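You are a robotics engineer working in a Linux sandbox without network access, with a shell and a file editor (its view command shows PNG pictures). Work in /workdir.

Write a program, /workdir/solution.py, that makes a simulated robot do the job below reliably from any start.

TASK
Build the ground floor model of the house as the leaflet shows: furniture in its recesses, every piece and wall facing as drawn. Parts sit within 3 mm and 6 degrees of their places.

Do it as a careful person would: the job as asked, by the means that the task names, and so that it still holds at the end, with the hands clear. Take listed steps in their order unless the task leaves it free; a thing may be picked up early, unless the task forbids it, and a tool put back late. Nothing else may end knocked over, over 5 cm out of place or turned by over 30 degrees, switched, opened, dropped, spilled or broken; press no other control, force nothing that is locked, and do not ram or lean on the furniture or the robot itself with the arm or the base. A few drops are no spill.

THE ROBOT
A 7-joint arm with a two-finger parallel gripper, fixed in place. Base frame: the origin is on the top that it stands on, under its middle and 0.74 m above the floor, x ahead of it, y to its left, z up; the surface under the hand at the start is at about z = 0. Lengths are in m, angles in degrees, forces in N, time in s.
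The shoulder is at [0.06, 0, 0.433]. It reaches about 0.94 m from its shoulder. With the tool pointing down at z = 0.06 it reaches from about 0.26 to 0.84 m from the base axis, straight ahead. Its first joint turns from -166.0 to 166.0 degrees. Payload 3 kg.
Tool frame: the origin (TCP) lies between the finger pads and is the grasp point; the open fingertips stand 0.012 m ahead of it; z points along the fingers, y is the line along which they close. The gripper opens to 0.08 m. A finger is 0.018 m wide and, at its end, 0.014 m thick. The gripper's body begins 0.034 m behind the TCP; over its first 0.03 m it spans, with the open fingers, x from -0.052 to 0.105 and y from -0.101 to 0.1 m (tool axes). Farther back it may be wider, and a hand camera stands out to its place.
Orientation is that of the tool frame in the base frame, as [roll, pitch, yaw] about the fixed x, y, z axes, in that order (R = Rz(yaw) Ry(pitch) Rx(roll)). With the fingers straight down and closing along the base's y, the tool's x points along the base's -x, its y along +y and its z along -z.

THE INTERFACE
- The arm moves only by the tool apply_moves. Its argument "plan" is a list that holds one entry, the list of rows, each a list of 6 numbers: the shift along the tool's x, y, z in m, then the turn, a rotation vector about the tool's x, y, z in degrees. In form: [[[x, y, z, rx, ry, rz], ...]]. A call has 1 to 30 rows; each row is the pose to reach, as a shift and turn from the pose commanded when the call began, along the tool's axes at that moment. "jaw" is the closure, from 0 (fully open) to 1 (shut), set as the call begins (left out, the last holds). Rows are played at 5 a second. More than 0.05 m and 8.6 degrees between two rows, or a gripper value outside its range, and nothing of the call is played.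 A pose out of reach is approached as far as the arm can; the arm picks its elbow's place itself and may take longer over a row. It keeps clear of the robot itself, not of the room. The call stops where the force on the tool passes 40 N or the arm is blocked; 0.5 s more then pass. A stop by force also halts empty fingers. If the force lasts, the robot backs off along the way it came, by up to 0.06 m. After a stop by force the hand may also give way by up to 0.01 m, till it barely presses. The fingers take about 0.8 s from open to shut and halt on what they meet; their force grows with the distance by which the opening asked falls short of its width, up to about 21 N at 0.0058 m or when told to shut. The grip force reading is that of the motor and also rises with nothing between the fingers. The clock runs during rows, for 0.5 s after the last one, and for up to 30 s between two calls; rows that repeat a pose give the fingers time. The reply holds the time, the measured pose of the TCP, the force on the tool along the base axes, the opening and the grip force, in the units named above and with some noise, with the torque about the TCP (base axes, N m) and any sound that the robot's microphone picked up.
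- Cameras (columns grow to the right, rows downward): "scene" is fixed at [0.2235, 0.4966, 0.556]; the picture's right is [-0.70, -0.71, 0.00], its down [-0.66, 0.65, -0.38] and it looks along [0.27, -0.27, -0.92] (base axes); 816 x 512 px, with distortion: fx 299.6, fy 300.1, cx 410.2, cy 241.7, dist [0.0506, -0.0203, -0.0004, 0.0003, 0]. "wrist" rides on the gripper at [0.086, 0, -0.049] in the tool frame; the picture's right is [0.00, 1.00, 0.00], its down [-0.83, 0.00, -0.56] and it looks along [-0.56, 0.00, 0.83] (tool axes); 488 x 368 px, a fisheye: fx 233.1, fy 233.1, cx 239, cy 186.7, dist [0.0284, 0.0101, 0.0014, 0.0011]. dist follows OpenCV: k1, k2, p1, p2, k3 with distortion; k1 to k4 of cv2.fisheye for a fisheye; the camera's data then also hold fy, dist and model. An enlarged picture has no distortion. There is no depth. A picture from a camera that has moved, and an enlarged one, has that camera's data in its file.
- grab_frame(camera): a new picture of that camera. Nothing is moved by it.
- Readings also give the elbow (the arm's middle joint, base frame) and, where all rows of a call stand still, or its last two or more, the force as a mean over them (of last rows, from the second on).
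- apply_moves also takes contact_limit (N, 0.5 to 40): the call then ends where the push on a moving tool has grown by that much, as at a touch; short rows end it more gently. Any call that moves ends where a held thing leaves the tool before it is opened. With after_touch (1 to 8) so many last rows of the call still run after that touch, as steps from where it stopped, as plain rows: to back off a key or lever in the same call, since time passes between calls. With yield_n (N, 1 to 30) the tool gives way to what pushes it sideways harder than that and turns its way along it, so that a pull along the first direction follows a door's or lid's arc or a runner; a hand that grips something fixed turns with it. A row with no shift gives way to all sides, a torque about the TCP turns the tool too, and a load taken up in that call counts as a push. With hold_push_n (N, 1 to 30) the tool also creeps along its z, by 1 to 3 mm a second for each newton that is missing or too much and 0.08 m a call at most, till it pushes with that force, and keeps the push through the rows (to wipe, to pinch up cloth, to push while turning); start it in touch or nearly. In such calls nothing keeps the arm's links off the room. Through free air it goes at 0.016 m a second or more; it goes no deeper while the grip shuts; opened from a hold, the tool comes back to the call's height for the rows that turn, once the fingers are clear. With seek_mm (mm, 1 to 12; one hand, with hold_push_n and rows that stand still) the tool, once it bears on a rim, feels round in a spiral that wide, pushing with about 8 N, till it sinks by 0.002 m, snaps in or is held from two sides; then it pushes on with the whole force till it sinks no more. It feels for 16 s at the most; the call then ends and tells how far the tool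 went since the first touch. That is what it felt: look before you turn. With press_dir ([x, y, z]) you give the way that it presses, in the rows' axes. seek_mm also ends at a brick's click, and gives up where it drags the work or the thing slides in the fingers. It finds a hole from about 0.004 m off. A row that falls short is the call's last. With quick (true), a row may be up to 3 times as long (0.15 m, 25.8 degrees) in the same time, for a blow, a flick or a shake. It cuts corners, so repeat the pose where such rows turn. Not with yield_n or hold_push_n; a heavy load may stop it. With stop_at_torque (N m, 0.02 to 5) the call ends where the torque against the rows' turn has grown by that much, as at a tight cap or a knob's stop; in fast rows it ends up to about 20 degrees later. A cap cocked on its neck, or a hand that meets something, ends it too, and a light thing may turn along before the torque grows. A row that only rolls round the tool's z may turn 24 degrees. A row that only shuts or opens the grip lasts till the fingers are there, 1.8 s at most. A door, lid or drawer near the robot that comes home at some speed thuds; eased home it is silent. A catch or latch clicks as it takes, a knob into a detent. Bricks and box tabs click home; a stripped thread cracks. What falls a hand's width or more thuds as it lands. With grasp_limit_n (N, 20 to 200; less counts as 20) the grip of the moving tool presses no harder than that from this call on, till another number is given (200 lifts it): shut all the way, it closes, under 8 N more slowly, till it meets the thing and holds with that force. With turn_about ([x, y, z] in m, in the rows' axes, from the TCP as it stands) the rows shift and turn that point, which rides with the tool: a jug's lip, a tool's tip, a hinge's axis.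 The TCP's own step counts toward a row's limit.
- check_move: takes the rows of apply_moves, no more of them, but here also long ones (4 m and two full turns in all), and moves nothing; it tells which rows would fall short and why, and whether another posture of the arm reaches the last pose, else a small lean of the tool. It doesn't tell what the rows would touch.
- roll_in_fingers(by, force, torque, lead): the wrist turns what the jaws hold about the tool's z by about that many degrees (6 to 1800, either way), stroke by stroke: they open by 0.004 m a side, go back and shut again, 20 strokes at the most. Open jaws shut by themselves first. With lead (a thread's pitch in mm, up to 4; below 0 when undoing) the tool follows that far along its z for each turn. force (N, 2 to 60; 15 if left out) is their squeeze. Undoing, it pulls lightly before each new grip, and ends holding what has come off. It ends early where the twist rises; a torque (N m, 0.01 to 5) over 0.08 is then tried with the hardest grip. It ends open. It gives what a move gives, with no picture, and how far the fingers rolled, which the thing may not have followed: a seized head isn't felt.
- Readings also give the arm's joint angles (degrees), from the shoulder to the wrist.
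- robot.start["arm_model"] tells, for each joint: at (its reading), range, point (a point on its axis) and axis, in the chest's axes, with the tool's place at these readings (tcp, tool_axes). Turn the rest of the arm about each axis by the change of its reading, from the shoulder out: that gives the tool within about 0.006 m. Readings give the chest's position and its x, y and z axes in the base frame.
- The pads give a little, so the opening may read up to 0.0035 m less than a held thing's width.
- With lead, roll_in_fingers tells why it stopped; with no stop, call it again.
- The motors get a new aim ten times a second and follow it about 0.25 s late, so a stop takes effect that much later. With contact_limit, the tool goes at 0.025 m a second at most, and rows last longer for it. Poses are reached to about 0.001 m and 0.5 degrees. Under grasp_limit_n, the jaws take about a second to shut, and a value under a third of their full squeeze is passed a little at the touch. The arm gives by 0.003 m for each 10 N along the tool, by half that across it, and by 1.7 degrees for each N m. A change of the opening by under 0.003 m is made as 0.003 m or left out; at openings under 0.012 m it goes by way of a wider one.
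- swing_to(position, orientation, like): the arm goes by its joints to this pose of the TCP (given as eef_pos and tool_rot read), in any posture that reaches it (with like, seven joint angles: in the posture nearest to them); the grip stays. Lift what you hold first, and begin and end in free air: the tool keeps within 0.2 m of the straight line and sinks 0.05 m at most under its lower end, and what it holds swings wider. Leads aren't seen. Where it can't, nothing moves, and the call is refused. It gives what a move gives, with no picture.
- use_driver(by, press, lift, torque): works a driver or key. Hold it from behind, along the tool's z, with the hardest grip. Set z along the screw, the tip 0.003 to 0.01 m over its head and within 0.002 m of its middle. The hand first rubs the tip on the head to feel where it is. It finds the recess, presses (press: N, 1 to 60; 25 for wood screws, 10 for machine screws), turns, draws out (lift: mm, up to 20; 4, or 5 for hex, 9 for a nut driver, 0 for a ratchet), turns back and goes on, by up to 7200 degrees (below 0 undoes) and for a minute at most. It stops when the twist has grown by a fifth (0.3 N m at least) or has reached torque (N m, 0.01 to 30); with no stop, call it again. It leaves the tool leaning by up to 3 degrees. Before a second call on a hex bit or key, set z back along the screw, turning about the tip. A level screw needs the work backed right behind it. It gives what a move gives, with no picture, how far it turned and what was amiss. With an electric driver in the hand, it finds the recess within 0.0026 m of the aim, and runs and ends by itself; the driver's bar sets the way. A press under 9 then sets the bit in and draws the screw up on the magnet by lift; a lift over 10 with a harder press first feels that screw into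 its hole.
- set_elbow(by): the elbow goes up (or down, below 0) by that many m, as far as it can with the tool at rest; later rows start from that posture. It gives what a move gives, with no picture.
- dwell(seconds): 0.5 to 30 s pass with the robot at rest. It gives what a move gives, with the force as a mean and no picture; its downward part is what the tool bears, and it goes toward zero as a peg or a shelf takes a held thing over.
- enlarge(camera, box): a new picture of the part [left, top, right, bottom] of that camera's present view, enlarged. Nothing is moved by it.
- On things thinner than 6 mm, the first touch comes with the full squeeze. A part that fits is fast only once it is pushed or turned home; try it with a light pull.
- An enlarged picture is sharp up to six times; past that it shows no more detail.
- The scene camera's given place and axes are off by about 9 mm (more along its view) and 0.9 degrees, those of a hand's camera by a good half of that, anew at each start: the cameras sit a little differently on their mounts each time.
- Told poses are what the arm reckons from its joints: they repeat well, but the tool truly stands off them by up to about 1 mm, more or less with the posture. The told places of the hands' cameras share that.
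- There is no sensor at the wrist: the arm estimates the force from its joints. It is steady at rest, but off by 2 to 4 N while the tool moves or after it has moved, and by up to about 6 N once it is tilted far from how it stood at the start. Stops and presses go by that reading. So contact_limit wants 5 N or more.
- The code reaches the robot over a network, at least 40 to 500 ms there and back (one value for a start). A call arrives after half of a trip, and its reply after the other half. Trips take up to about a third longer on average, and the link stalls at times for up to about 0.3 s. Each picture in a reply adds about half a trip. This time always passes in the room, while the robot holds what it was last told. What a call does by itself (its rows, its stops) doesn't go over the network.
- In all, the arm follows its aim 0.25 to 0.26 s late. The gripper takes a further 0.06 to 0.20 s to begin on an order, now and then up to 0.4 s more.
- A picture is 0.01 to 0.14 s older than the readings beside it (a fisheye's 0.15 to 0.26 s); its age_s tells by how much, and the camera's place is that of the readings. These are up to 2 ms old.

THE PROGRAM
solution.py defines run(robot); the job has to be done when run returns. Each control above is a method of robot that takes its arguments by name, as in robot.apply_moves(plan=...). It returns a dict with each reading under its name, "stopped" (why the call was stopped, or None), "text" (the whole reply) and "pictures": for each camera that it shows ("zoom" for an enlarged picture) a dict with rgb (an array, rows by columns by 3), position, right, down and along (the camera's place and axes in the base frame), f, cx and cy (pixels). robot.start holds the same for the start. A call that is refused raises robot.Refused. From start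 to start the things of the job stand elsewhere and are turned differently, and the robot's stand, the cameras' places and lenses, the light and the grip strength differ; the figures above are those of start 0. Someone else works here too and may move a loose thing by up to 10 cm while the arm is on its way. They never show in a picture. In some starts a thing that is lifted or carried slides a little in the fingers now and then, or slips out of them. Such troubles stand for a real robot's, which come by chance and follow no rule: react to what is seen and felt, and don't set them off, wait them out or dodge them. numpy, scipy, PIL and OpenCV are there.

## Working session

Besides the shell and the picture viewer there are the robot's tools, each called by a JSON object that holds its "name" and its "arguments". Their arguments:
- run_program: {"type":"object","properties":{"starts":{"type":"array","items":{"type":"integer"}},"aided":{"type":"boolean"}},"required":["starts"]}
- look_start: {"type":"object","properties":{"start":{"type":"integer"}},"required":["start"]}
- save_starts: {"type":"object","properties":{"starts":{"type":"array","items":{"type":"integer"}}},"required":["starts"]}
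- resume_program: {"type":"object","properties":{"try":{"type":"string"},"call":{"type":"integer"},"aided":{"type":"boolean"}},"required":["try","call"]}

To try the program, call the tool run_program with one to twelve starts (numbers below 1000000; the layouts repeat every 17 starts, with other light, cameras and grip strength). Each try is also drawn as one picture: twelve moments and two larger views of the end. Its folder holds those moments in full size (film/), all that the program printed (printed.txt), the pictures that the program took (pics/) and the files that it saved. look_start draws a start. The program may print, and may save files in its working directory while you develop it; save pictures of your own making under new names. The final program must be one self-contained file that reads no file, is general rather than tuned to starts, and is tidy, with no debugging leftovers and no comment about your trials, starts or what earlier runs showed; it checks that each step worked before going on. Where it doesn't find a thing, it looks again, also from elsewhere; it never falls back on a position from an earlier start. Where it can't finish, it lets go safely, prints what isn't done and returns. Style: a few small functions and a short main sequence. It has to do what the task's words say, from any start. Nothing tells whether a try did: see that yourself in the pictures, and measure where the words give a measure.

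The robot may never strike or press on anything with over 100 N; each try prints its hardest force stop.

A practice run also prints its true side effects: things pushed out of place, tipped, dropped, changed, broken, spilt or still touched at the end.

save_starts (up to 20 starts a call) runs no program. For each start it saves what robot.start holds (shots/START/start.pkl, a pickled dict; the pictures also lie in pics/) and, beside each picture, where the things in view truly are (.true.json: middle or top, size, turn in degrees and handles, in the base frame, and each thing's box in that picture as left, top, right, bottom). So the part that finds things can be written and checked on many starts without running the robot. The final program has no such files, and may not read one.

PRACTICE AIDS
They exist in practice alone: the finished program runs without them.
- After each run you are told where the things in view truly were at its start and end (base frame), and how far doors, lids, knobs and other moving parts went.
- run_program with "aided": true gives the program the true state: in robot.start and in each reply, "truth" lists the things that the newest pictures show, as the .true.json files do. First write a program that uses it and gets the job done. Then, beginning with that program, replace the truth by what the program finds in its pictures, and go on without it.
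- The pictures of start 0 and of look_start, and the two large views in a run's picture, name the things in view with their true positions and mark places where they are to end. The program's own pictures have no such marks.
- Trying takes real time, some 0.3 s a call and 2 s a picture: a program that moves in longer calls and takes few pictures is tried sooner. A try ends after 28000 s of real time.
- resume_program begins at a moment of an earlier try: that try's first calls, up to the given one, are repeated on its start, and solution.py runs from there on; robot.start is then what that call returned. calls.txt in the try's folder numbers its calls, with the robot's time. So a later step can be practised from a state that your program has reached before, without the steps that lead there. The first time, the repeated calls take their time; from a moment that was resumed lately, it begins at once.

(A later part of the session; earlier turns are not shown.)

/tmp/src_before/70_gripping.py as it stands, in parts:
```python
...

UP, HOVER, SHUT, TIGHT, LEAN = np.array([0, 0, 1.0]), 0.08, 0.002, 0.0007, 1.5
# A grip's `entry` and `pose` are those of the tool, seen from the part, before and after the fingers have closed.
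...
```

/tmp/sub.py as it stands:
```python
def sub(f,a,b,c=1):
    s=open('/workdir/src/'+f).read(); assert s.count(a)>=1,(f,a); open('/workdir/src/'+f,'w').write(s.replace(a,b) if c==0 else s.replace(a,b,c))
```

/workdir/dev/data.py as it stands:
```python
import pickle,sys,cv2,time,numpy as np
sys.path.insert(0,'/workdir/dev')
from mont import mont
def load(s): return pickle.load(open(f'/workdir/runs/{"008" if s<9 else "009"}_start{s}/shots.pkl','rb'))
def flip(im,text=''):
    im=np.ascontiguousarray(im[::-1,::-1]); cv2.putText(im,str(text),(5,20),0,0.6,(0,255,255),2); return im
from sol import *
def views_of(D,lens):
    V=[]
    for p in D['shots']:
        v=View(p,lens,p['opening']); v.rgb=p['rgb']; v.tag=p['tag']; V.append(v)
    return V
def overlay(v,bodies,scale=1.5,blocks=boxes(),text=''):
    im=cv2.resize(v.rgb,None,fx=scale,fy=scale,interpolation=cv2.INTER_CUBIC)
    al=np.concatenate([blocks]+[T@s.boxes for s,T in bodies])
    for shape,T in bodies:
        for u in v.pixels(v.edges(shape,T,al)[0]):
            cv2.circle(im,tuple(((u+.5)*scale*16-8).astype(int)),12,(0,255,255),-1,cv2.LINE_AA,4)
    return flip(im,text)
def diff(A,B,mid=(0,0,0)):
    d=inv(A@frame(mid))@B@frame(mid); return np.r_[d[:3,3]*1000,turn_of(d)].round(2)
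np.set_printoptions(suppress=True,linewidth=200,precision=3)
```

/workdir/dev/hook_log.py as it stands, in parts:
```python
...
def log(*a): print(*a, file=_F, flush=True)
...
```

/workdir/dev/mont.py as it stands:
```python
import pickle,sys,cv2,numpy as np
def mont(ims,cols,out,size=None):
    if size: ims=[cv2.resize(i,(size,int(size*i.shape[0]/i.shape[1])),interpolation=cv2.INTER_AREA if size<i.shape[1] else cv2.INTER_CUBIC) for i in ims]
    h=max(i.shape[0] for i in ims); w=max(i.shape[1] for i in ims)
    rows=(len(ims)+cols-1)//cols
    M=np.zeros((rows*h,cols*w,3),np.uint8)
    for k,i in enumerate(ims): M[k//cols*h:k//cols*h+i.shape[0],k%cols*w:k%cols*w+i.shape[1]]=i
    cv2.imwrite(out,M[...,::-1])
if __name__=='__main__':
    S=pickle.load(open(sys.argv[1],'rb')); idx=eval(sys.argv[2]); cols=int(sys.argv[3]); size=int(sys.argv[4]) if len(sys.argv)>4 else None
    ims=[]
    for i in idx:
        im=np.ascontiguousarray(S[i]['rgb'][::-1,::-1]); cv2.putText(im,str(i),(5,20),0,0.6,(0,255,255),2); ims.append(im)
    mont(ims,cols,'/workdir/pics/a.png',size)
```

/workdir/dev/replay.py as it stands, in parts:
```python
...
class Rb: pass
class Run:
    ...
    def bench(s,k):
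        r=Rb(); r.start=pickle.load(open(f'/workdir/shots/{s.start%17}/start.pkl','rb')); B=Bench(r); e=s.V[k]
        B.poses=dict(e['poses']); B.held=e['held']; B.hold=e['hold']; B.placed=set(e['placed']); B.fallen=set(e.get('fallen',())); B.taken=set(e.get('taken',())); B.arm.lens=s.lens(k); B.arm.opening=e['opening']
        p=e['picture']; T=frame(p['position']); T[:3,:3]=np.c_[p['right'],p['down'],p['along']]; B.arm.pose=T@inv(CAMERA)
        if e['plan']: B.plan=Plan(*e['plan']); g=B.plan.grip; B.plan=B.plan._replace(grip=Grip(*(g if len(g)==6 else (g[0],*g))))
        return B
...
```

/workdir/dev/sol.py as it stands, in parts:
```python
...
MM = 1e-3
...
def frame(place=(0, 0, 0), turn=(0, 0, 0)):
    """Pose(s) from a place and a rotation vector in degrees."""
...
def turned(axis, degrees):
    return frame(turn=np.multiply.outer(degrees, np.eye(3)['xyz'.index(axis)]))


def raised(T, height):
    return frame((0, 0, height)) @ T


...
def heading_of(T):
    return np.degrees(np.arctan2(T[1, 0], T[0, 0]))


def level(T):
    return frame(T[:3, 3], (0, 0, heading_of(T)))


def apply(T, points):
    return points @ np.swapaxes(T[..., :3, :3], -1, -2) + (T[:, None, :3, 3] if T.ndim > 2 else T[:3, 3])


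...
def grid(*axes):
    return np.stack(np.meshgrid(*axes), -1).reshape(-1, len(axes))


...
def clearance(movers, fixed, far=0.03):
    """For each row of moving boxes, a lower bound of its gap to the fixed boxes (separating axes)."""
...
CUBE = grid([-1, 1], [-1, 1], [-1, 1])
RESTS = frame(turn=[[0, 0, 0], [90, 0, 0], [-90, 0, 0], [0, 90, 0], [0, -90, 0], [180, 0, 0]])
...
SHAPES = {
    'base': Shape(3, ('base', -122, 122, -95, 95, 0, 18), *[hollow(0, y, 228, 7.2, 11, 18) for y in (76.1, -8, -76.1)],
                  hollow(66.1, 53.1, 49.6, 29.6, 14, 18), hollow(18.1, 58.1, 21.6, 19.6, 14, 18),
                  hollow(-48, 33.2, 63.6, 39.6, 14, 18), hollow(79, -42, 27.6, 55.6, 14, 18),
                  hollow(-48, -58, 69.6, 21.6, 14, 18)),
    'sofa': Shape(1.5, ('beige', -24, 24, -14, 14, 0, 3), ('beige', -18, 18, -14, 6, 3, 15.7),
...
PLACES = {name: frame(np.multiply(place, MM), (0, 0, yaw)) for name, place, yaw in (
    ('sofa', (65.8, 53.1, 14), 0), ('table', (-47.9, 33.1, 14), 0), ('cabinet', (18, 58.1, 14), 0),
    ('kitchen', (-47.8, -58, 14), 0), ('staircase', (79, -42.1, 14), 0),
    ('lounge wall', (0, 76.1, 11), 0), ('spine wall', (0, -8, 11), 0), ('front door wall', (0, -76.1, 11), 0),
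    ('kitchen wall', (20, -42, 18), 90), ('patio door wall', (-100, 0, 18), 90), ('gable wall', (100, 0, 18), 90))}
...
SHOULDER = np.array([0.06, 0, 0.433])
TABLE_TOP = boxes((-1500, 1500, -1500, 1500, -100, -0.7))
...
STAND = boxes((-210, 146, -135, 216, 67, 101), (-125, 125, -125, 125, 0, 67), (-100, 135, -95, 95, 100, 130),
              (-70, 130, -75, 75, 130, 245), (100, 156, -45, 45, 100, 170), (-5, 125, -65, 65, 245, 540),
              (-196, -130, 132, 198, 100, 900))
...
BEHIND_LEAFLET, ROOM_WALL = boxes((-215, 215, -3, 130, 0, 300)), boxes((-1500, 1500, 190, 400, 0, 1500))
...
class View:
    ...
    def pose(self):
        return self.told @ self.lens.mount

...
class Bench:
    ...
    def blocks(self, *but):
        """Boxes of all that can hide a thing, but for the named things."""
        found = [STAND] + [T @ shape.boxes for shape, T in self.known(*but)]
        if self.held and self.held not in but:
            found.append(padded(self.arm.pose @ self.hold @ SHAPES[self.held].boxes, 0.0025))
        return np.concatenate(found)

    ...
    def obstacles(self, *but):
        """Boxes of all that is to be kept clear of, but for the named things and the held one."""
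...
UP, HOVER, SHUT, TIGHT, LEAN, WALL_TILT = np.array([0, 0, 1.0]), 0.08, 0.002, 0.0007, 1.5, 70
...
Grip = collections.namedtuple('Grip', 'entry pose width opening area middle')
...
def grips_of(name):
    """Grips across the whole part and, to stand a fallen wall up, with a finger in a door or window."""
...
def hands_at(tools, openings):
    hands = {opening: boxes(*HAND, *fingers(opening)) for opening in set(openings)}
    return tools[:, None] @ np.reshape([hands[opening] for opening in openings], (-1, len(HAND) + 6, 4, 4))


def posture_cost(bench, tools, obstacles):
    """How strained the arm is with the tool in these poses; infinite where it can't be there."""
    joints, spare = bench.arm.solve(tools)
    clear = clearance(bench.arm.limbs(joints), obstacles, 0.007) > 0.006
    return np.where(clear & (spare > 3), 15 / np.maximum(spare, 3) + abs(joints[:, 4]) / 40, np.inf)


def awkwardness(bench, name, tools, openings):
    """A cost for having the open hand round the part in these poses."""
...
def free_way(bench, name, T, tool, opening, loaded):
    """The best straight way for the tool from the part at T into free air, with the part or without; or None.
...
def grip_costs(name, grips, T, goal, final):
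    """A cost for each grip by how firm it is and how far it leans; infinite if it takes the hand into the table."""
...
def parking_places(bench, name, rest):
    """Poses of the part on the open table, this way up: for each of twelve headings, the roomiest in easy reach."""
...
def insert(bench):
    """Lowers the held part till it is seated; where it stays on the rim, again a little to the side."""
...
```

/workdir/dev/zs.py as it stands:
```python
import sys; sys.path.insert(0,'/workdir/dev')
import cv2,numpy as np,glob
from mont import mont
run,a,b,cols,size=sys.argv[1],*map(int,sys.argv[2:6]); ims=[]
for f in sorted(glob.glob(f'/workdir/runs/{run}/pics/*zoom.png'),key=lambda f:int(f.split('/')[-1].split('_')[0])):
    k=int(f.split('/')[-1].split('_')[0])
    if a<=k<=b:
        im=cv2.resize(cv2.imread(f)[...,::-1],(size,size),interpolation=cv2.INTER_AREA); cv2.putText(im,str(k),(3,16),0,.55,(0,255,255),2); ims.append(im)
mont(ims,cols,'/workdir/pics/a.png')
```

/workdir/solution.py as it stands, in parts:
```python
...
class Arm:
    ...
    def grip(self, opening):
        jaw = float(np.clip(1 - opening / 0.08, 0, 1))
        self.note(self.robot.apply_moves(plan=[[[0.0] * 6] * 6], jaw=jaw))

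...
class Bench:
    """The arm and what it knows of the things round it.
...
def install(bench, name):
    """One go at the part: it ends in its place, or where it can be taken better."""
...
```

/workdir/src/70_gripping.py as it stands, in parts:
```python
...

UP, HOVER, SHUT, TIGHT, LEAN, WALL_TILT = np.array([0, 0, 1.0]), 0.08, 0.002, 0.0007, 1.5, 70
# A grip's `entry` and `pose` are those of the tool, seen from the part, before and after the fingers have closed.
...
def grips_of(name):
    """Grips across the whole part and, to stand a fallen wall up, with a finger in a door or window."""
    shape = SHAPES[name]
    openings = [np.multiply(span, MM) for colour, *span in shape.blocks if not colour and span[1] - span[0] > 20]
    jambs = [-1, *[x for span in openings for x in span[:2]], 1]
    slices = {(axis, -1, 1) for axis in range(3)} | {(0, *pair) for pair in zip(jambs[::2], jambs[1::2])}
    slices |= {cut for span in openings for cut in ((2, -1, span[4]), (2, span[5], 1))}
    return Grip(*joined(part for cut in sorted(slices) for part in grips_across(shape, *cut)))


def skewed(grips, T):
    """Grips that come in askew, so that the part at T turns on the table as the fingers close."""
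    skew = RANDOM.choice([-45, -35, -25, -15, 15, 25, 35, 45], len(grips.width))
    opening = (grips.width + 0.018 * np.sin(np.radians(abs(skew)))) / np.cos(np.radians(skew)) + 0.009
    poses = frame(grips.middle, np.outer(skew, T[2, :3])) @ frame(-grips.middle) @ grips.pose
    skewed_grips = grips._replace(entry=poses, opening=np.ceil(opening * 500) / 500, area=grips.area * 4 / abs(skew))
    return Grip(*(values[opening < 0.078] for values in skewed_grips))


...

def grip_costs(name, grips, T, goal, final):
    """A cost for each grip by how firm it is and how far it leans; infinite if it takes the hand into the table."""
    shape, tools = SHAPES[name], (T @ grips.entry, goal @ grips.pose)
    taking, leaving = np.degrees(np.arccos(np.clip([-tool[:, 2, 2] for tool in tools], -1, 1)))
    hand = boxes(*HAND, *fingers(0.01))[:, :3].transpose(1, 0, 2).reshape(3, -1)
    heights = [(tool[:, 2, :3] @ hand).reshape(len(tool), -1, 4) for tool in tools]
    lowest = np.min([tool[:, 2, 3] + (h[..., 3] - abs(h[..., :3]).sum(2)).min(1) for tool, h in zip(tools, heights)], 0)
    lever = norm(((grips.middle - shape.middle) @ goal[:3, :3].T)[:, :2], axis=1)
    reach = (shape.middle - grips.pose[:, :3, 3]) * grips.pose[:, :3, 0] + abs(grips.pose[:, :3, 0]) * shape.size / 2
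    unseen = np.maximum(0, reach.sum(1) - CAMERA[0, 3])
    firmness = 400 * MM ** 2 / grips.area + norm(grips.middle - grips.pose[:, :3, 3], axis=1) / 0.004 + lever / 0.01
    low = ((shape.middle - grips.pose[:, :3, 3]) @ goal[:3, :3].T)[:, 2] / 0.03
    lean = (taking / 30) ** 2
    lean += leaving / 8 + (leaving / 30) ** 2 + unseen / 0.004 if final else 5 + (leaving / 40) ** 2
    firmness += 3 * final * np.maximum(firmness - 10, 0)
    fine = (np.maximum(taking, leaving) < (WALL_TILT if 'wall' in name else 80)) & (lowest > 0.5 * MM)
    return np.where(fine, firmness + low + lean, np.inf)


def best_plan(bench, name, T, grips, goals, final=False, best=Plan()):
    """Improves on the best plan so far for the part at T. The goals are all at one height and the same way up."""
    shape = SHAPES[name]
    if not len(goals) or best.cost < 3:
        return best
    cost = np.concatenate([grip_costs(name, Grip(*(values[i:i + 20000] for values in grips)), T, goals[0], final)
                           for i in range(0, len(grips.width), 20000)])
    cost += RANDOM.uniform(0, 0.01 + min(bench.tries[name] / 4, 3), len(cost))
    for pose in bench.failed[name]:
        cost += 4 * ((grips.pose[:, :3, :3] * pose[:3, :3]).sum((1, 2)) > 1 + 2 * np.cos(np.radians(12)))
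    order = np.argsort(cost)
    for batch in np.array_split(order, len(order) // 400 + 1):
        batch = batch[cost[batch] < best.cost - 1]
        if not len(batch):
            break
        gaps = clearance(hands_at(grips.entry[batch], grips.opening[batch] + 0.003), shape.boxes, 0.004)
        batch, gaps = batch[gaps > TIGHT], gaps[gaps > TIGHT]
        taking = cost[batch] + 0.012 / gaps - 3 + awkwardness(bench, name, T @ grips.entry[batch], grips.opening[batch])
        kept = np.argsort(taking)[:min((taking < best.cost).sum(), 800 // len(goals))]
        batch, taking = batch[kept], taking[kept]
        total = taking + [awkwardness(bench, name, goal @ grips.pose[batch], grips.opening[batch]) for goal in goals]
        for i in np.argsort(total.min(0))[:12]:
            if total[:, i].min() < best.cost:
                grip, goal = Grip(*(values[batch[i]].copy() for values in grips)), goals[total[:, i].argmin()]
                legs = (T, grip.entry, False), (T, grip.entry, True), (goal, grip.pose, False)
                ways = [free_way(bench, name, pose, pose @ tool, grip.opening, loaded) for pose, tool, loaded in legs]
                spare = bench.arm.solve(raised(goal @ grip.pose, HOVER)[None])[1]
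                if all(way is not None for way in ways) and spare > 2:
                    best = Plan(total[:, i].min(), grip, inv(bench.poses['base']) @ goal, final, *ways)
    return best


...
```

View /workdir/runs/038_start3/film.png

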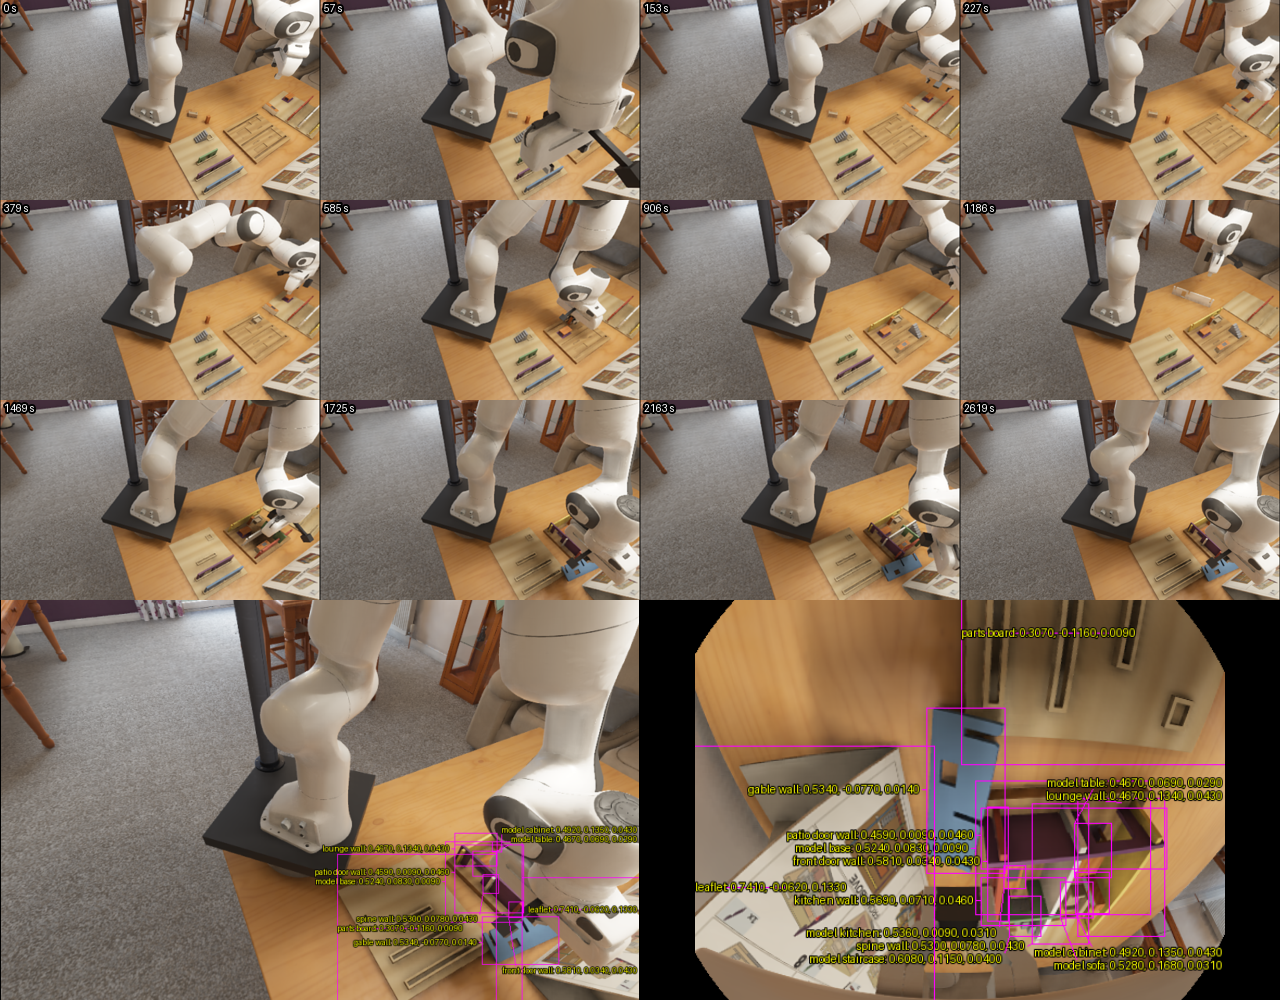

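```bash
cd /workdir && ./build && cat > /tmp/why.py <<'E'
import sys,time; sys.path.insert(0,'/workdir/dev')
from replay import *
def tilt(T): return np.round(np.degrees(np.arccos(np.clip(-T[...,2,2],-1,1))))
def why(B,name,goals,final=False):
    grips,T,shape=grips_of(name),B.poses[name],SHAPES[name]
    if not len(goals): print('  no goals'); return
    cost=np.concatenate([grip_costs(name,Grip(*(v[i:i+20000] for v in grips)),T,goals[0],final) for i in range(0,len(grips.width),20000)])
    b=np.nonzero(np.isfinite(cost))[0]; n0=len(b)
    if not n0: print('  none finite'); return
    gaps=np.concatenate([clearance(hands_at(grips.entry[c],grips.opening[c]+.003),shape.boxes,.004) for c in np.array_split(b,len(b)//400+1)]); b=b[gaps>TIGHT]; n1=len(b)
    if not n1: print('  ',n0,'none clear of itself'); return
    g=np.concatenate([clearance(hands_at(T@grips.entry[c],grips.opening[c]),B.obstacles(name),.006) for c in np.array_split(b,len(b)//400+1)]); b=b[g>TIGHT]; n2=len(b)
    if not n2: print('  ',n0,n1,'hand never clear',g.max()); return
    p=posture_cost(B,T@grips.entry[b],B.obstacles(name)); b=b[np.isfinite(p)]; n3=len(b)
    if not n3: print('  ',n0,n1,n2,'no posture'); return
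    b=b[np.argsort(cost[b])][:300]
    a=np.array([awkwardness(B,name,goal@grips.pose[b],grips.opening[b]) for goal in goals]); ok=np.isfinite(a.min(0)); print('  ',n0,n1,n2,n3,'goal ok',ok.sum(),'of goals',len(goals))
    for i in b[ok][:6]:
        print('     c%.0f'%cost[i],tilt(T@grips.pose[i]),(grips.pose[i,:3,3]*1e3).round(),'w%.0f'%(grips.width[i]*1e3),[free_way(B,name,T,T@grips.entry[i],grips.opening[i],l) for l in (False,True)])
if __name__=='__main__':
  for run,k,name in (('038_start3',116,'gable wall'),('038_start15',134,'kitchen wall'),('038_start15',141,'kitchen wall'),('038_start15',102,'kitchen wall')):
    R=Run(run); B=R.bench(k); print(run,k,B.fallen,B.held,{n:(T[:3,3]*1e3).round() for n,T in B.poses.items() if n not in B.placed})
    for r in range(3):
        print(' rest',r); why(B,name,parking_places(B,name,RESTS[r]))
E
python3 /tmp/why.py
```

```text
038_start3 116 {'gable wall'} None {'base': array([524.,  84.,  -0.]), 'leaflet': array([669.,   3.,   5.]), 'long board': array([744., 319.,   0.]), 'cross board': array([ 307., -116.,   -0.]), 'gable wall': array([517., -57.,  25.])}
 rest 0
  none finite
 rest 1
  none finite
 rest 2
   1038 1008 hand never clear 0.00037357930814366225
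038_start15 134 set() None {'base': array([287., 401.,  -0.]), 'leaflet': array([476., 464.,   5.]), 'long board': array([270., 707.,   1.]), 'patio door wall': array([ 36., 425.,   0.]), 'gable wall': array([ 56., 545.,   0.]), 'cross board': array([295., 144.,   1.]), 'kitchen wall': array([ 31., 318.,   3.])}
 rest 0
   18 18 hand never clear -0.01397317373108209
 rest 1
   2852 2830 474 386 goal ok 297 of goals 10
     c15 0.0 [ 2. 11. 50.] w11 [array([-0.  ,  0.  ,  0.05]), array([0.  , 0.  , 0.05])]
     c15 0.0 [ 2. 11. 50.] w11 [array([-0.  ,  0.  ,  0.05]), array([0.  , 0.  , 0.05])]
     c15 0.0 [ 2. 10. 50.] w11 [array([-0.  ,  0.  ,  0.05]), array([0.  , 0.  , 0.05])]
     c15 0.0 [ 2. 10. 50.] w11 [array([-0.  ,  0.  ,  0.05]), array([0.  , 0.  , 0.05])]
     c15 7.0 [20. 11. 28.] w56 [array([-0.003, -0.006,  0.05 ]), array([0.  , 0.  , 0.05])]
     c15 8.0 [ 0. 11. 50.] w11 [array([0.003, 0.006, 0.05 ]), array([0.  , 0.  , 0.05])]
 rest 2
  none finite
038_start15 141 set() None {'base': array([287., 401.,  -0.]), 'leaflet': array([476., 464.,   5.]), 'long board': array([270., 707.,   1.]), 'patio door wall': array([ 16., 425.,   0.]), 'gable wall': array([ 56., 545.,   0.]), 'cross board': array([295., 144.,   1.]), 'kitchen wall': array([ 31., 319.,   3.])}
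 rest 0
   18 18 hand never clear -0.014702381134586717
 rest 1
   2799 2777 452 344 goal ok 266 of goals 4
     c16 0.0 [30. 11. 28.] w35 [array([ 0.  , -0.  ,  0.05]), array([0.  , 0.  , 0.05])]
     c16 0.0 [30. 11. 26.] w35 [array([ 0.  , -0.  ,  0.05]), array([0.  , 0.  , 0.05])]
     c16 0.0 [30. 11. 30.] w35 [array([ 0.  , -0.  ,  0.05]), array([0.  , 0.  , 0.05])]
     c16 0.0 [30. 11. 24.] w35 [array([ 0.  , -0.  ,  0.05]), array([0.  , 0.  , 0.05])]
     c16 0.0 [30. 11. 32.] w35 [array([ 0.  , -0.  ,  0.05]), array([0.  , 0.  , 0.05])]
     c16 0.0 [30. 10. 28.] w35 [array([ 0.  , -0.  ,  0.05]), array([0.  , 0.  , 0.05])]
 rest 2
  none finite
038_start15 102 {'kitchen wall'} None {'base': array([287., 400.,   0.]), 'leaflet': array([476., 464.,   5.]), 'long board': array([270., 707.,   1.]), 'patio door wall': array([350., 144.,   9.]), 'gable wall': array([400., 144.,   9.]), 'cross board': array([295., 144.,   1.]), 'kitchen wall': array([421., 257.,  14.])}
 rest 0
   634 534 hand never clear -0.002452820374783879
 rest 1
   3094 3048 hand never clear -0.002452820374783879
 rest 2
  none finite
```

```bash
cd /workdir && cat > /tmp/why2.py <<'E'
import sys; sys.path.insert(0,'/tmp')
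from why import *
for run,k,name,r in (('038_start3',116,'gable wall',2),('038_start15',102,'kitchen wall',1)):
    R=Run(run); B=R.bench(k); grips,T,shape=grips_of(name),B.poses[name],SHAPES[name]
    print(T.round(3))
    names=['table','stand']*0
    obs={'table':TABLE_TOP,'stand':STAND}
    for n,P in B.poses.items():
        if n=='leaflet': obs[n]=np.r_[P@BEHIND_LEAFLET,level(P)@ROOM_WALL]
        elif n!=name: obs[n]=P@(SHAPES[n].hull if n=='base' or 'wall' in n else SHAPES[n].boxes)
    # all grips regardless of goal
    t=tilt(T@grips.entry); b=np.nonzero(t<70)[0]; print(len(grips.width),len(b))
    gs=np.concatenate([clearance(hands_at(grips.entry[c],grips.opening[c]+.003),shape.boxes,.004) for c in np.array_split(b,len(b)//400+1)]); b=b[gs>TIGHT]
    g=np.concatenate([clearance(hands_at(T@grips.entry[c],grips.opening[c]),B.obstacles(name),.006) for c in np.array_split(b,len(b)//400+1)])
    print('clear',(g>TIGHT).sum(), (g>0).sum(), (g>-.002).sum())
    seen=set()
    for i in np.argsort(-g)[:3000]:
        j=b[i]; key=(round(grips.width[j]*1e3))
        if key in seen: continue
        seen.add(key)
        H=hands_at((T@grips.entry[j])[None],[grips.opening[j]])
        print('  gap %.1f'%(g[i]*1e3),'tilt',t[j],'w%.0f a%.0f'%(grips.width[j]*1e3,grips.area[j]*1e6),(grips.pose[j,:3,3]*1e3).round(),grips.pose[j,:3,2].round(2),{n:round(clearance(H,o,.006)[0]*1e3,1) for n,o in obs.items() if clearance(H,o,.006)[0]<.004})
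E
python3 /tmp/why2.py
```

```text
[[-0.776 -0.253  0.578  0.517]
 [-0.631  0.31  -0.711 -0.057]
 [ 0.001 -0.916 -0.4    0.025]
 [ 0.     0.     0.     1.   ]]
182564 43040
clear 2 4 8
  gap 3.1 tilt 6.0 w43 a28 [ 68. -13.  38.] [-0.    0.87  0.5 ] {'cross board': np.float64(3.1)}
  gap -1.6 tilt 24.0 w56 a20 [ 84. -14.  28.] [ 0.  1. -0.] {'leaflet': np.float64(-0.1)}
[[-0.793  0.009 -0.609  0.421]
 [-0.605 -0.113  0.788  0.257]
 [-0.062  0.994  0.095  0.014]
 [ 0.     0.     0.     1.   ]]
358370 68562
clear 0 0 0
  gap -2.5 tilt 17.0 w35 a28 [-30.  13.  34.] [ 0.   -0.92 -0.38] {'table': np.float64(-1.9), 'leaflet': np.float64(2.7), 'spine wall': np.float64(-1.0), 'patio door wall': np.float64(-1.4), 'lounge wall': np.float64(-2.5)}
  gap -4.3 tilt 7.0 w11 a36 [ 2. 13. 50.] [ 0. -1.  0.] {'base': np.float64(3.5), 'gable wall': np.float64(1.4), 'lounge wall': np.float64(-4.3)}
  gap -4.3 tilt 7.0 w56 a20 [-46.  13.  28.] [ 0. -1.  0.] {'leaflet': np.float64(-4.1), 'lounge wall': np.float64(-4.3)}
```

```bash
cd /workdir && cat > /tmp/why3.py <<'E'
import sys; sys.path.insert(0,'/tmp')
from why import *
R=Run('038_start3'); B=R.bench(116); name='gable wall'; grips,T,shape=grips_of(name),B.poses[name],SHAPES[name]
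j=np.nonzero((norm(grips.pose[:,:3,3]*1e3-[68,-13,38],axis=1)<2.5)&(norm(grips.pose[:,:3,2]-[0,.87,.5],axis=1)<.02))[0]
G=Grip(*(v[j] for v in grips)); print(G.pose[:,:3,3]*1e3,G.area*1e6)
for r in range(3):
    goals=parking_places(B,name,RESTS[r])
    for h in (0,.003,.006): print(r,h,len(goals),tilt(goals[0]@G.pose),grip_costs(name,G,T,raised(goals[0],h),False))
print(clearance(hands_at(T@G.entry,G.opening),B.obstacles(name),.006), posture_cost(B,T@G.entry,B.obstacles(name)))
print([[free_way(B,name,T,T@G.entry[i],G.opening[i],l) for l in (False,True)] for i in range(len(j))])
E
python3 /tmp/why3.py
```

```text
[[ 67.5 -13.   36. ]
 [ 67.5 -13.   38. ]
 [ 67.5 -13.   36. ]
 [ 67.5 -13.   38. ]] [28. 28. 28. 28.]
0 0 12 [120. 120. 120. 120.] [inf inf inf inf]
0 0.003 12 [120. 120. 120. 120.] [inf inf inf inf]
0 0.006 12 [120. 120. 120. 120.] [inf inf inf inf]
1 0 12 [150. 150. 150. 150.] [inf inf inf inf]
1 0.003 12 [150. 150. 150. 150.] [inf inf inf inf]
1 0.006 12 [150. 150. 150. 150.] [inf inf inf inf]
2 0 12 [30. 30. 30. 30.] [29.139 29.165    inf    inf]
2 0.003 12 [30. 30. 30. 30.] [29.139 29.165 29.139 29.165]
2 0.006 12 [30. 30. 30. 30.] [29.139 29.165 29.139 29.165]
[0.    0.    0.002 0.003] [0.674 0.672 0.673 0.67 ]
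[[array([-0.003,  0.004,  0.05 ]), array([0.  , 0.  , 0.05])], [array([-0.003,  0.004,  0.05 ]), array([0.  , 0.  , 0.05])], [array([-0.003,  0.004,  0.05 ]), array([0.  , 0.  , 0.05])], [array([-0.003,  0.004,  0.05 ]), array([0.  , 0.  , 0.05])]]
```

```bash
cd /workdir && cat > /tmp/why4.py <<'E'
import sys; sys.path.insert(0,'/tmp')
from why import *
R=Run('038_start15'); B=R.bench(134); name='kitchen wall'; grips,T,shape=grips_of(name),B.poses[name],SHAPES[name]
up=parking_places(B,name,RESTS[0]); print('upright',[( (u[:2,3]*1e3).round().tolist(),round(heading_of(u))) for u in up])
for g in parking_places(B,name,RESTS[1]):
    print((apply(g,shape.middle)[:2]*1e3).round(),round(heading_of(g)),end=' '); B.poses[name]=g; why(B,name,up)
import matplotlib; matplotlib.use('Agg'); import matplotlib.pyplot as plt
E
python3 /tmp/why4.py 2>&1 | grep -v "^     c" | cut -c1-400; python3 dev/zs.py 2>&1 | tail -1; ls runs/038_start15/film
```

```text
upright [([17.0, 705.0], -60), ([56.0, 305.0], -30), ([36.0, 305.0], 0), ([16.0, 465.0], 30), ([17.0, 705.0], 120), ([56.0, 305.0], 150), ([36.0, 305.0], 180), ([16.0, 465.0], -150)]
[ 76. 305.] -90    26 26 hand never clear -0.014689052810272427
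[ 56. 305.] -60    26 26 hand never clear -0.016854437996099987
[ 56. 305.] -30    26 26 hand never clear -0.011804689291695286
[ 56. 305.] 0    26 26 hand never clear -0.023465763639129097
[ 56. 305.] 60    26 26 hand never clear -0.014208079057256517
[ 76. 305.] 90    26 26 hand never clear -0.012114750863074238
[ 56. 305.] 120    26 26 hand never clear -0.01700713140664822
[ 56. 305.] 150    26 26 4 4 goal ok 0 of goals 8
[ 56. 305.] 180    26 26 hand never clear -0.007974012571455191
[ 56. 305.] -120    26 26 hand never clear -0.014716664797912504
Traceback (most recent call last):
  File "/tmp/why4.py", line 7, in <module>
    import matplotlib; matplotlib.use('Agg'); import matplotlib.pyplot as plt
    ^^^^^^^^^^^^^^^^^
ModuleNotFoundError: No module named 'matplotlib'
IndexError: list index out of range
00_0s.png
01_57s.png
02_201s.png
03_329s.png
04_517s.png
05_1007s.png
06_1251s.png
07_1758s.png
08_2199s.png
09_2720s.png
10_3746s.png
11_3973s.png
```

View /workdir/runs/038_start15/film.png

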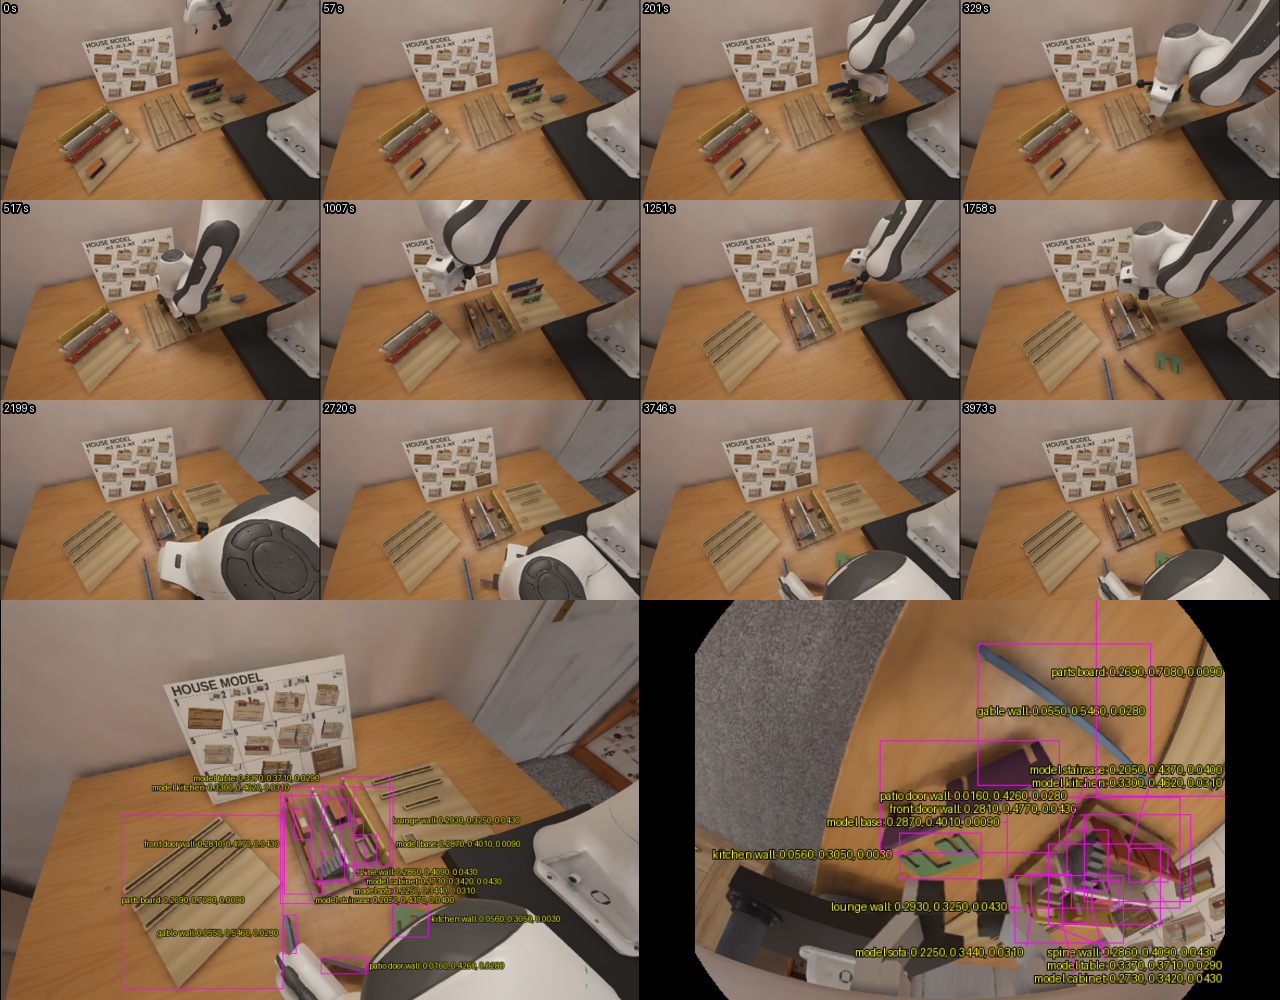

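```bash
cd /workdir
cat > dev/drops.py <<'E'
# synthetic rest poses of dropped parts -> /tmp/drops.pkl
import sys,time; sys.path.insert(0,'/workdir/dev')
from replay import *
from scipy.optimize import minimize
rng=np.random.default_rng(5); cases=[]
runs={}
for d in sorted(glob.glob('/workdir/runs/02[2-5]*/log.pkl')+glob.glob('/workdir/runs/038*/log.pkl')): runs[int(d.split('start')[1].split('/')[0])%17]=d.split('/')[-2]
print(sorted(runs))
def surface(sh):
    P=[]
    for lo,hi in zip(sh.low,sh.high):
        g=grid(*[np.linspace(a,b,max(2,int((b-a)/.004)+1)) for a,b in zip(lo,hi)]); P.append(g)
    return np.unique(np.vstack(P).round(4),axis=0)
for lay,run in sorted(runs.items()):
    R=Run(run)
    for name in PLACES:
        ks=[k for k,e in enumerate(R.V[:-1]) if R.V[k+1]['held']==name and not e['held']]
        if not ks: continue
        B=R.bench(ks[0]); sh=SHAPES[name]; P=surface(sh)-sh.middle
        H=np.zeros((2000,2000),'f4')
        for c in sorted(apply(B.blocks(name,'leaflet')[len(STAND):],CUBE),key=lambda c:c[:,2].max()): cv2.fillConvexPoly(H,cv2.convexHull(np.int32(c[:,:2]/.001+1000)),float(c[:,2].max()))
        a,b=B.poses[name],B.poses['base']@PLACES[name]; n=0
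        while n<(3 if 'wall' in name else 1):
            s=np.clip(rng.uniform(-.1,1.1),0,1); pa,pb=apply(a,sh.middle)-SHOULDER,apply(b,sh.middle)-SHOULDER
            ang=(1-s)*np.arctan2(pa[1],pa[0])+s*np.arctan2(pb[1],pb[0]); r=(1-s)*norm(pa[:2])+s*norm(pb[:2])
            p=SHOULDER[:2]+r*np.array([np.cos(ang),np.sin(ang)])+rng.normal(0,.025,2)
            dh=(heading_of(b)-heading_of(a)+180)%360-180
            R0=turned('z',heading_of(a)+s*dh+rng.normal(0,20))@(turned('x',rng.choice([90,-90])) if 'wall' in name else RESTS[rng.integers(6)])
            def pose(x): return frame((p[0]+x[2]*MM/2,p[1]+x[3]*MM/2,0),(x[0],x[1],0))@R0
            def h(x):
                Q=apply(pose(x),P); i=np.clip(Q[:,:2]/.001+1000,0,1999).astype(int); return (H[i[:,1],i[:,0]]-Q[:,2]).max()
            x=np.zeros(4); f=h(x)
            for it in range(1500):
                y=x+rng.normal(0,1,4)*rng.choice([.3,1,3]); y[2:]=np.clip(y[2:],-30,30); g=h(y)
                if g<f-1e-6: x,f=y,g
            T=raised(pose(x),f)@frame(-sh.middle)
            if clearance((T@sh.hull)[None],np.r_[STAND,B.poses['leaflet']@BEHIND_LEAFLET],.01)[0]<.001: 
                n+=.05; continue
            n+=1; cases.append(dict(lay=lay,name=name,T=T,poses=dict(B.poses),placed=set(B.placed),s=s))
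pickle.dump(cases,open('/workdir/dev/drops.pkl','wb')); print(len(cases))
E
time python3 dev/drops.py
```

```text
[0, 1, 2, 3, 4, 5, 6, 7, 8, 9, 10, 11, 12, 14, 15, 16]
338
real	0m35.551s
user	0m35.258s
sys	0m0.233s
```

```bash
cd /workdir && python3 - <<'E'
import sys; sys.path.insert(0,'/tmp')
from sub import sub
sub('70_gripping.py','''def grip_costs(name, grips, T, goal, final):
    """A cost for each grip by how firm it is and how far it leans; infinite if it takes the hand into the table."""
    shape, tools = SHAPES[name], (T @ grips.entry, goal @ grips.pose)
    taking, leaving = np.degrees(np.arccos(np.clip([-tool[:, 2, 2] for tool in tools], -1, 1)))
''','''def some(grips, which):
    return Grip(*(values[which].copy() for values in grips))


def tilts(grips, T, goal):
    """How far the tool leans from straight down as it takes the part at T, and as it leaves it at the goal."""
    return np.degrees(np.arccos(np.clip([-grips.entry[:, :3, 2] @ T[2, :3], -grips.pose[:, :3, 2] @ goal[2, :3]], -1, 1)))


def grip_costs(shape, grips, T, goal, final):
    """A cost for each grip by how firm it is and how far it leans; infinite if it takes the hand into the table."""
    tools, (taking, leaving) = (T @ grips.entry, goal @ grips.pose), tilts(grips, T, goal)
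''')
sub('70_gripping.py','''    fine = (np.maximum(taking, leaving) < (WALL_TILT if 'wall' in name else 80)) & (lowest > 0.5 * MM)
    return np.where(fine, firmness + low + lean, np.inf)
''','''    return np.where(lowest > 0.5 * MM, firmness + low + lean, np.inf)
''')
sub('70_gripping.py','''    shape = SHAPES[name]
    if not len(goals) or best.cost < 3:
        return best
    cost = np.concatenate([grip_costs(name, Grip(*(values[i:i + 20000] for values in grips)), T, goals[0], final)
                           for i in range(0, len(grips.width), 20000)])
''','''    if not len(goals) or best.cost < 3:
        return best
    shape, cost = SHAPES[name], np.full(len(grips.width), np.inf)
    usable = np.flatnonzero(tilts(grips, T, goals[0]).max(0) < (70 if 'wall' in name else 80))
    for first in range(0, len(usable), 20000):
        batch = usable[first:first + 20000]
        cost[batch] = grip_costs(shape, some(grips, batch), T, goals[0], final)
''')
sub('70_gripping.py','''    order = np.argsort(cost)
''','''    order = usable[np.argsort(cost[usable])]
''')
sub('70_gripping.py','''grip, goal = Grip(*(values[batch[i]].copy() for values in grips)), goals''','''grip, goal = some(grips, batch[i]), goals''')
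sub('70_gripping.py','''    return Grip(*(values[opening < 0.078] for values in skewed_grips))''','''    return some(skewed_grips, opening < 0.078)''')
sub('70_gripping.py',', LEAN, WALL_TILT = np.array([0, 0, 1.0]), 0.08, 0.002, 0.0007, 1.5, 70',', LEAN = np.array([0, 0, 1.0]), 0.08, 0.002, 0.0007, 1.5')
E
./build; awk 'length>120' solution.py
cat > dev/emul.py <<'E'
# emulates the install loop on synthetic drops: emul.py PART NPARTS KIND MAXTRIES [ids]
import sys,time; sys.path.insert(0,'/workdir/dev')
from replay import *
cases=pickle.load(open('/workdir/dev/drops.pkl','rb'))
def tilt(T): return round(np.degrees(np.arccos(np.clip(-T[2,2],-1,1))))
def bench(c):
    r=Rb(); r.start=pickle.load(open(f"/workdir/shots/{c['lay']}/start.pkl",'rb')); B=Bench(r)
    B.poses=dict(c['poses']); B.poses[c['name']]=c['T']; B.placed=set(c['placed']); B.taken=B.placed|{c['name']}; B.fallen={c['name']}; return B
out=[]
def locate(B,n): B.views[n]=[]
def carry(B,n):
    pl=B.plan; goal=B.poses['base']@pl.goal
    out.append('%s%s %d/%d w%.0f'%('' if n==NAME else n[:5]+':','F' if pl.final else 'up' if goal[2,2]>.9 else 'flat',tilt(B.poses[n]@pl.grip.pose),tilt(goal@pl.grip.pose),pl.grip.width*1e3))
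    if pl.final: B.placed.add(n)
    else: goal=raised(goal,-apply(goal@SHAPES[n].hull[0],CUBE)[:,2].min())
    B.poses[n]=goal; B.fallen.discard(n); B.taken.add(n)
sol.locate=locate; sol.carry=carry; sol.is_seated=lambda *a: False
def emulate(i,most):
    global NAME
    c=cases[i]; B=bench(c); NAME=name=c['name']; out.clear(); t=time.process_time()
    while name not in B.placed and B.tries[name]<most:
        try: sol.install(B,name)
        except Trouble as e: out.append('x')
        B.tries[name]+=1
    m=apply(c['T'],SHAPES[name].middle)
    print(i,'ok  ' if name in B.placed else 'FAIL','L%d'%c['lay'],name[:8],'s%.1f z%.0f'%(c['s'],m[2]*1e3),'|'.join(out),'%.0fs'%(time.process_time()-t),flush=True)
if __name__=='__main__':
    part,n,kind,most=int(sys.argv[1]),int(sys.argv[2]),sys.argv[3],int(sys.argv[4])
    if kind=='ids': ids=[int(x) for x in sys.argv[5].split(',')]
    else: ids=[i for i,c in enumerate(cases) if ('wall' in c['name'])==(kind=='wall')][::int(sys.argv[5])]
    ids.sort(key=lambda i:cases[i]['name'])
    for i in ids[part::n]: emulate(i,most)
E
export OMP_NUM_THREADS=1 OPENBLAS_NUM_THREADS=1
(timeout 570 python3 dev/emul.py 0 2 wall 5 3 > /tmp/e0.txt 2>&1 &) ; timeout 570 python3 dev/emul.py 1 2 wall 5 3 > /tmp/e1.txt 2>&1; cat /tmp/e0.txt /tmp/e1.txt
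```

```text
    return np.degrees(np.arccos(np.clip([-grips.entry[:, :3, 2] @ T[2, :3], -grips.pose[:, :3, 2] @ goal[2, :3]], -1, 1)))
11 ok   L0 front do s0.8 z77 up 52/37 w37|F 0/0 w6 24s
54 ok   L2 front do s1.0 z22 up 23/45 w37|F 0/0 w6 4s
97 ok   L4 front do s0.9 z21 flat 0/0 w63|up 52/38 w60|F 0/0 w6 8s
131 ok   L6 front do s0.6 z49 up 25/60 w60|F 0/0 w6 4s
177 ok   L8 front do s0.9 z45 up 49/38 w6|F 0/0 w6 19s
220 ok   L10 front do s0.0 z22 flat 0/0 w63|up 52/38 w60|F 0/0 w6 12s
263 ok   L12 front do s0.6 z36 up 24/68 w53|F 0/0 w6 4s
306 ok   L15 front do s0.6 z24 up 30/60 w37|F 0/0 w6 4s
20 ok   L0 gable wa s0.0 z17 flat 17/15 w56|up 22/68 w43|F 0/0 w6 17s
106 ok   L4 gable wa s0.9 z77 up 45/45 w43|F 0/0 w6 3s
163 ok   L7 gable wa s0.1 z22 up 31/60 w43|F 0/0 w6 4s
249 ok   L11 gable wa s0.8 z21 flat 0/0 w56|up 23/68 w43|F 8/8 w6 9s
292 ok   L14 gable wa s0.1 z21 flat 0/0 w56|up 23/68 w43|F 0/0 w6 10s
335 ok   L16 gable wa s0.6 z61 flat 39/23 w56|up 22/68 w43|F 0/0 w6 7s
37 ok   L1 kitchen  s0.2 z18 flat 8/0 w35|up 52/38 w35|F 0/0 w6 34s
80 ok   L3 kitchen  s0.1 z16 flat 4/15 w35|up 22/68 w35|F 0/0 w6 17s
134 ok   L6 kitchen  s0.9 z77 up 30/60 w35|F 0/0 w6 7s
180 ok   L8 kitchen  s0.8 z60 up 43/68 w6|F 0/0 w6 10s
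223 ok   L10 kitchen  s0.4 z42 flat 49/0 w35|up 22/68 w35|F 0/0 w6 18s
266 ok   L12 kitchen  s0.4 z38 flat 32/0 w56|up 22/68 w35|F 0/0 w6 17s
309 ok   L15 kitchen  s0.3 z57 up 50/30 w6|F 0/0 w6 16s
28 ok   L1 lounge w s0.0 z13 flat 20/30 w27|up 52/38 w27|F 0/0 w6 24s
71 ok   L3 lounge w s0.8 z47 up 49/15 w6|F 0/0 w6 8s
114 ok   L5 lounge w s0.8 z44 up 42/52 w27|F 0/0 w6 4s
148 ok   L7 lounge w s1.0 z64 F 48/0 w6 1s
191 ok   L9 lounge w s0.2 z18 flat 22/0 w63|up 52/38 w27|F 0/0 w6 6s
234 ok   L11 lounge w s0.7 z21 flat 0/0 w63|up 52/38 w27|F 0/0 w6 6s
277 ok   L14 lounge w s0.1 z15 flat 16/0 w63|up 52/38 w27|F 0/0 w6 7s
323 FAIL L16 lounge w s1.0 z42 spine:up 0/0 w6|front:up 0/0 w6|x|x|x 83s
40 ok   L1 patio do s0.6 z57 up 40/15 w6|F 0/0 w6 16s
83 ok   L3 patio do s0.2 z20 up 22/68 w32|F 0/0 w6 4s
137 ok   L6 patio do s0.0 z21 gable:up 15/15 w6|flat 1/0 w56|F 45/45 w32 37s
183 ok   L8 patio do s0.4 z26 flat 23/0 w56|up 22/68 w32|F 0/0 w6 10s
226 ok   L10 patio do s0.6 z26 flat 48/15 w32|up 22/68 w32|F 8/8 w6 12s
289 ok   L14 patio do s0.0 z28 F 15/8 w6 1s
332 ok   L16 patio do s1.0 z49 up 70/45 w6|F 0/0 w6 4s
31 ok   L1 spine wa s0.3 z21 flat 0/0 w55|up 22/68 w55|F 0/0 w6 26s
74 ok   L3 spine wa s0.9 z52 flat 24/0 w55|up 22/68 w55|F 0/0 w6 21s
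128 ok   L6 spine wa s0.1 z48 flat 28/0 w63|up 23/68 w55|F 0/0 w6 12s
174 ok   L8 spine wa s0.2 z21 flat 3/0 w63|up 22/68 w55|F 0/0 w6 9s
217 ok   L10 spine wa s0.4 z18 flat 11/0 w63|up 52/38 w55|F 0/0 w6 12s
260 ok   L12 spine wa s0.1 z39 up 66/30 w55|F 0/0 w6 5s
303 ok   L15 spine wa s0.5 z53 flat 16/0 w63|up 52/38 w55|F 0/0 w6 6s
34 ok   L1 front do s0.4 z38 up 57/38 w53|F 0/0 w6 25s
77 ok   L3 front do s1.0 z18 flat 12/7 w53|up 52/38 w60|F 8/8 w6 10s
117 ok   L5 front do s0.6 z28 up 7/68 w53|F 0/0 w6 4s
154 ok   L7 front do s0.9 z12 flat 17/0 w53|up 52/38 w60|F 15/15 w6 10s
197 ok   L9 front do s0.9 z29 up 6/60 w53|F 0/0 w6 3s
240 ok   L11 front do s1.0 z29 flat 39/0 w7|up 52/38 w60|F 0/0 w6 6s
283 ok   L14 front do s1.0 z32 up 7/60 w53|F 0/0 w6 3s
329 ok   L16 front do s0.2 z22 flat 0/0 w63|up 52/38 w37|F 8/8 w6 8s
63 ok   L2 gable wa s0.6 z22 up 22/68 w43|F 0/0 w6 20s
140 FAIL L6 gable wa s0.8 z15 x|x|x|x|x 27s
206 ok   L9 gable wa s0.1 z21 flat 1/0 w56|up 52/38 w43|F 8/8 w6 8s
269 ok   L12 gable wa s0.6 z21 up 19/60 w43|F 8/8 w6 6s
315 ok   L15 gable wa s0.3 z50 up 42/52 w43|F 0/0 w6 4s
14 ok   L0 kitchen  s0.6 z16 flat 16/0 w35|up 22/68 w35|F 0/0 w6 32s
57 ok   L2 kitchen  s1.0 z56 F 13/0 w6 1s
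100 ok   L4 kitchen  s0.8 z77 up 30/60 w35|F 0/0 w6 7s
157 ok   L7 kitchen  s1.0 z77 up 30/60 w35|F 0/0 w6 7s
200 ok   L9 kitchen  s0.6 z29 flat 17/0 w56|up 23/68 w35|F 0/0 w6 19s
243 ok   L11 kitchen  s0.4 z16 flat 6/0 w56|up 22/68 w35|F 0/0 w6 19s
286 ok   L14 kitchen  s0.5 z19 flat 8/0 w35|up 23/68 w35|F 0/0 w6 16s
5 FAIL L0 lounge w s0.6 z12 front:up 0/0 w6|spine:up 0/0 w6|x|x|x 86s
48 ok   L2 lounge w s0.2 z18 flat 10/0 w63|up 52/38 w27|F 0/0 w6 8s
91 ok   L4 lounge w s0.0 z14 flat 25/45 w27|up 52/38 w27|F 0/0 w6 8s
125 ok   L6 lounge w s0.7 z14 up 26/60 w27|F 15/15 w6 5s
171 ok   L8 lounge w s0.0 z21 up 23/68 w27|F 8/7 w6 3s
214 ok   L10 lounge w s0.0 z47 up 47/45 w27|F 0/0 w6 4s
257 ok   L12 lounge w s0.4 z21 flat 2/0 w63|up 52/38 w27|F 0/0 w6 9s
300 FAIL L15 lounge w s0.1 z51 x|x|x|x|x 144s
17 ok   L0 patio do s1.0 z77 F 45/45 w32 14s
60 ok   L2 patio do s0.5 z78 up 30/60 w32|F 0/0 w6 6s
103 ok   L4 patio do s0.4 z31 flat 16/0 w56|up 22/68 w32|F 0/0 w6 7s
160 ok   L7 patio do s0.0 z22 flat 1/0 w56|up 22/68 w32|F 0/0 w6 15s
203 ok   L9 patio do s0.9 z78 up 22/68 w32|F 15/15 w6 5s
246 ok   L11 patio do s0.2 z34 flat 24/0 w56|up 22/68 w32|F 8/8 w6 10s
312 ok   L15 patio do s0.4 z50 up 41/60 w32|F 0/0 w6 4s
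```

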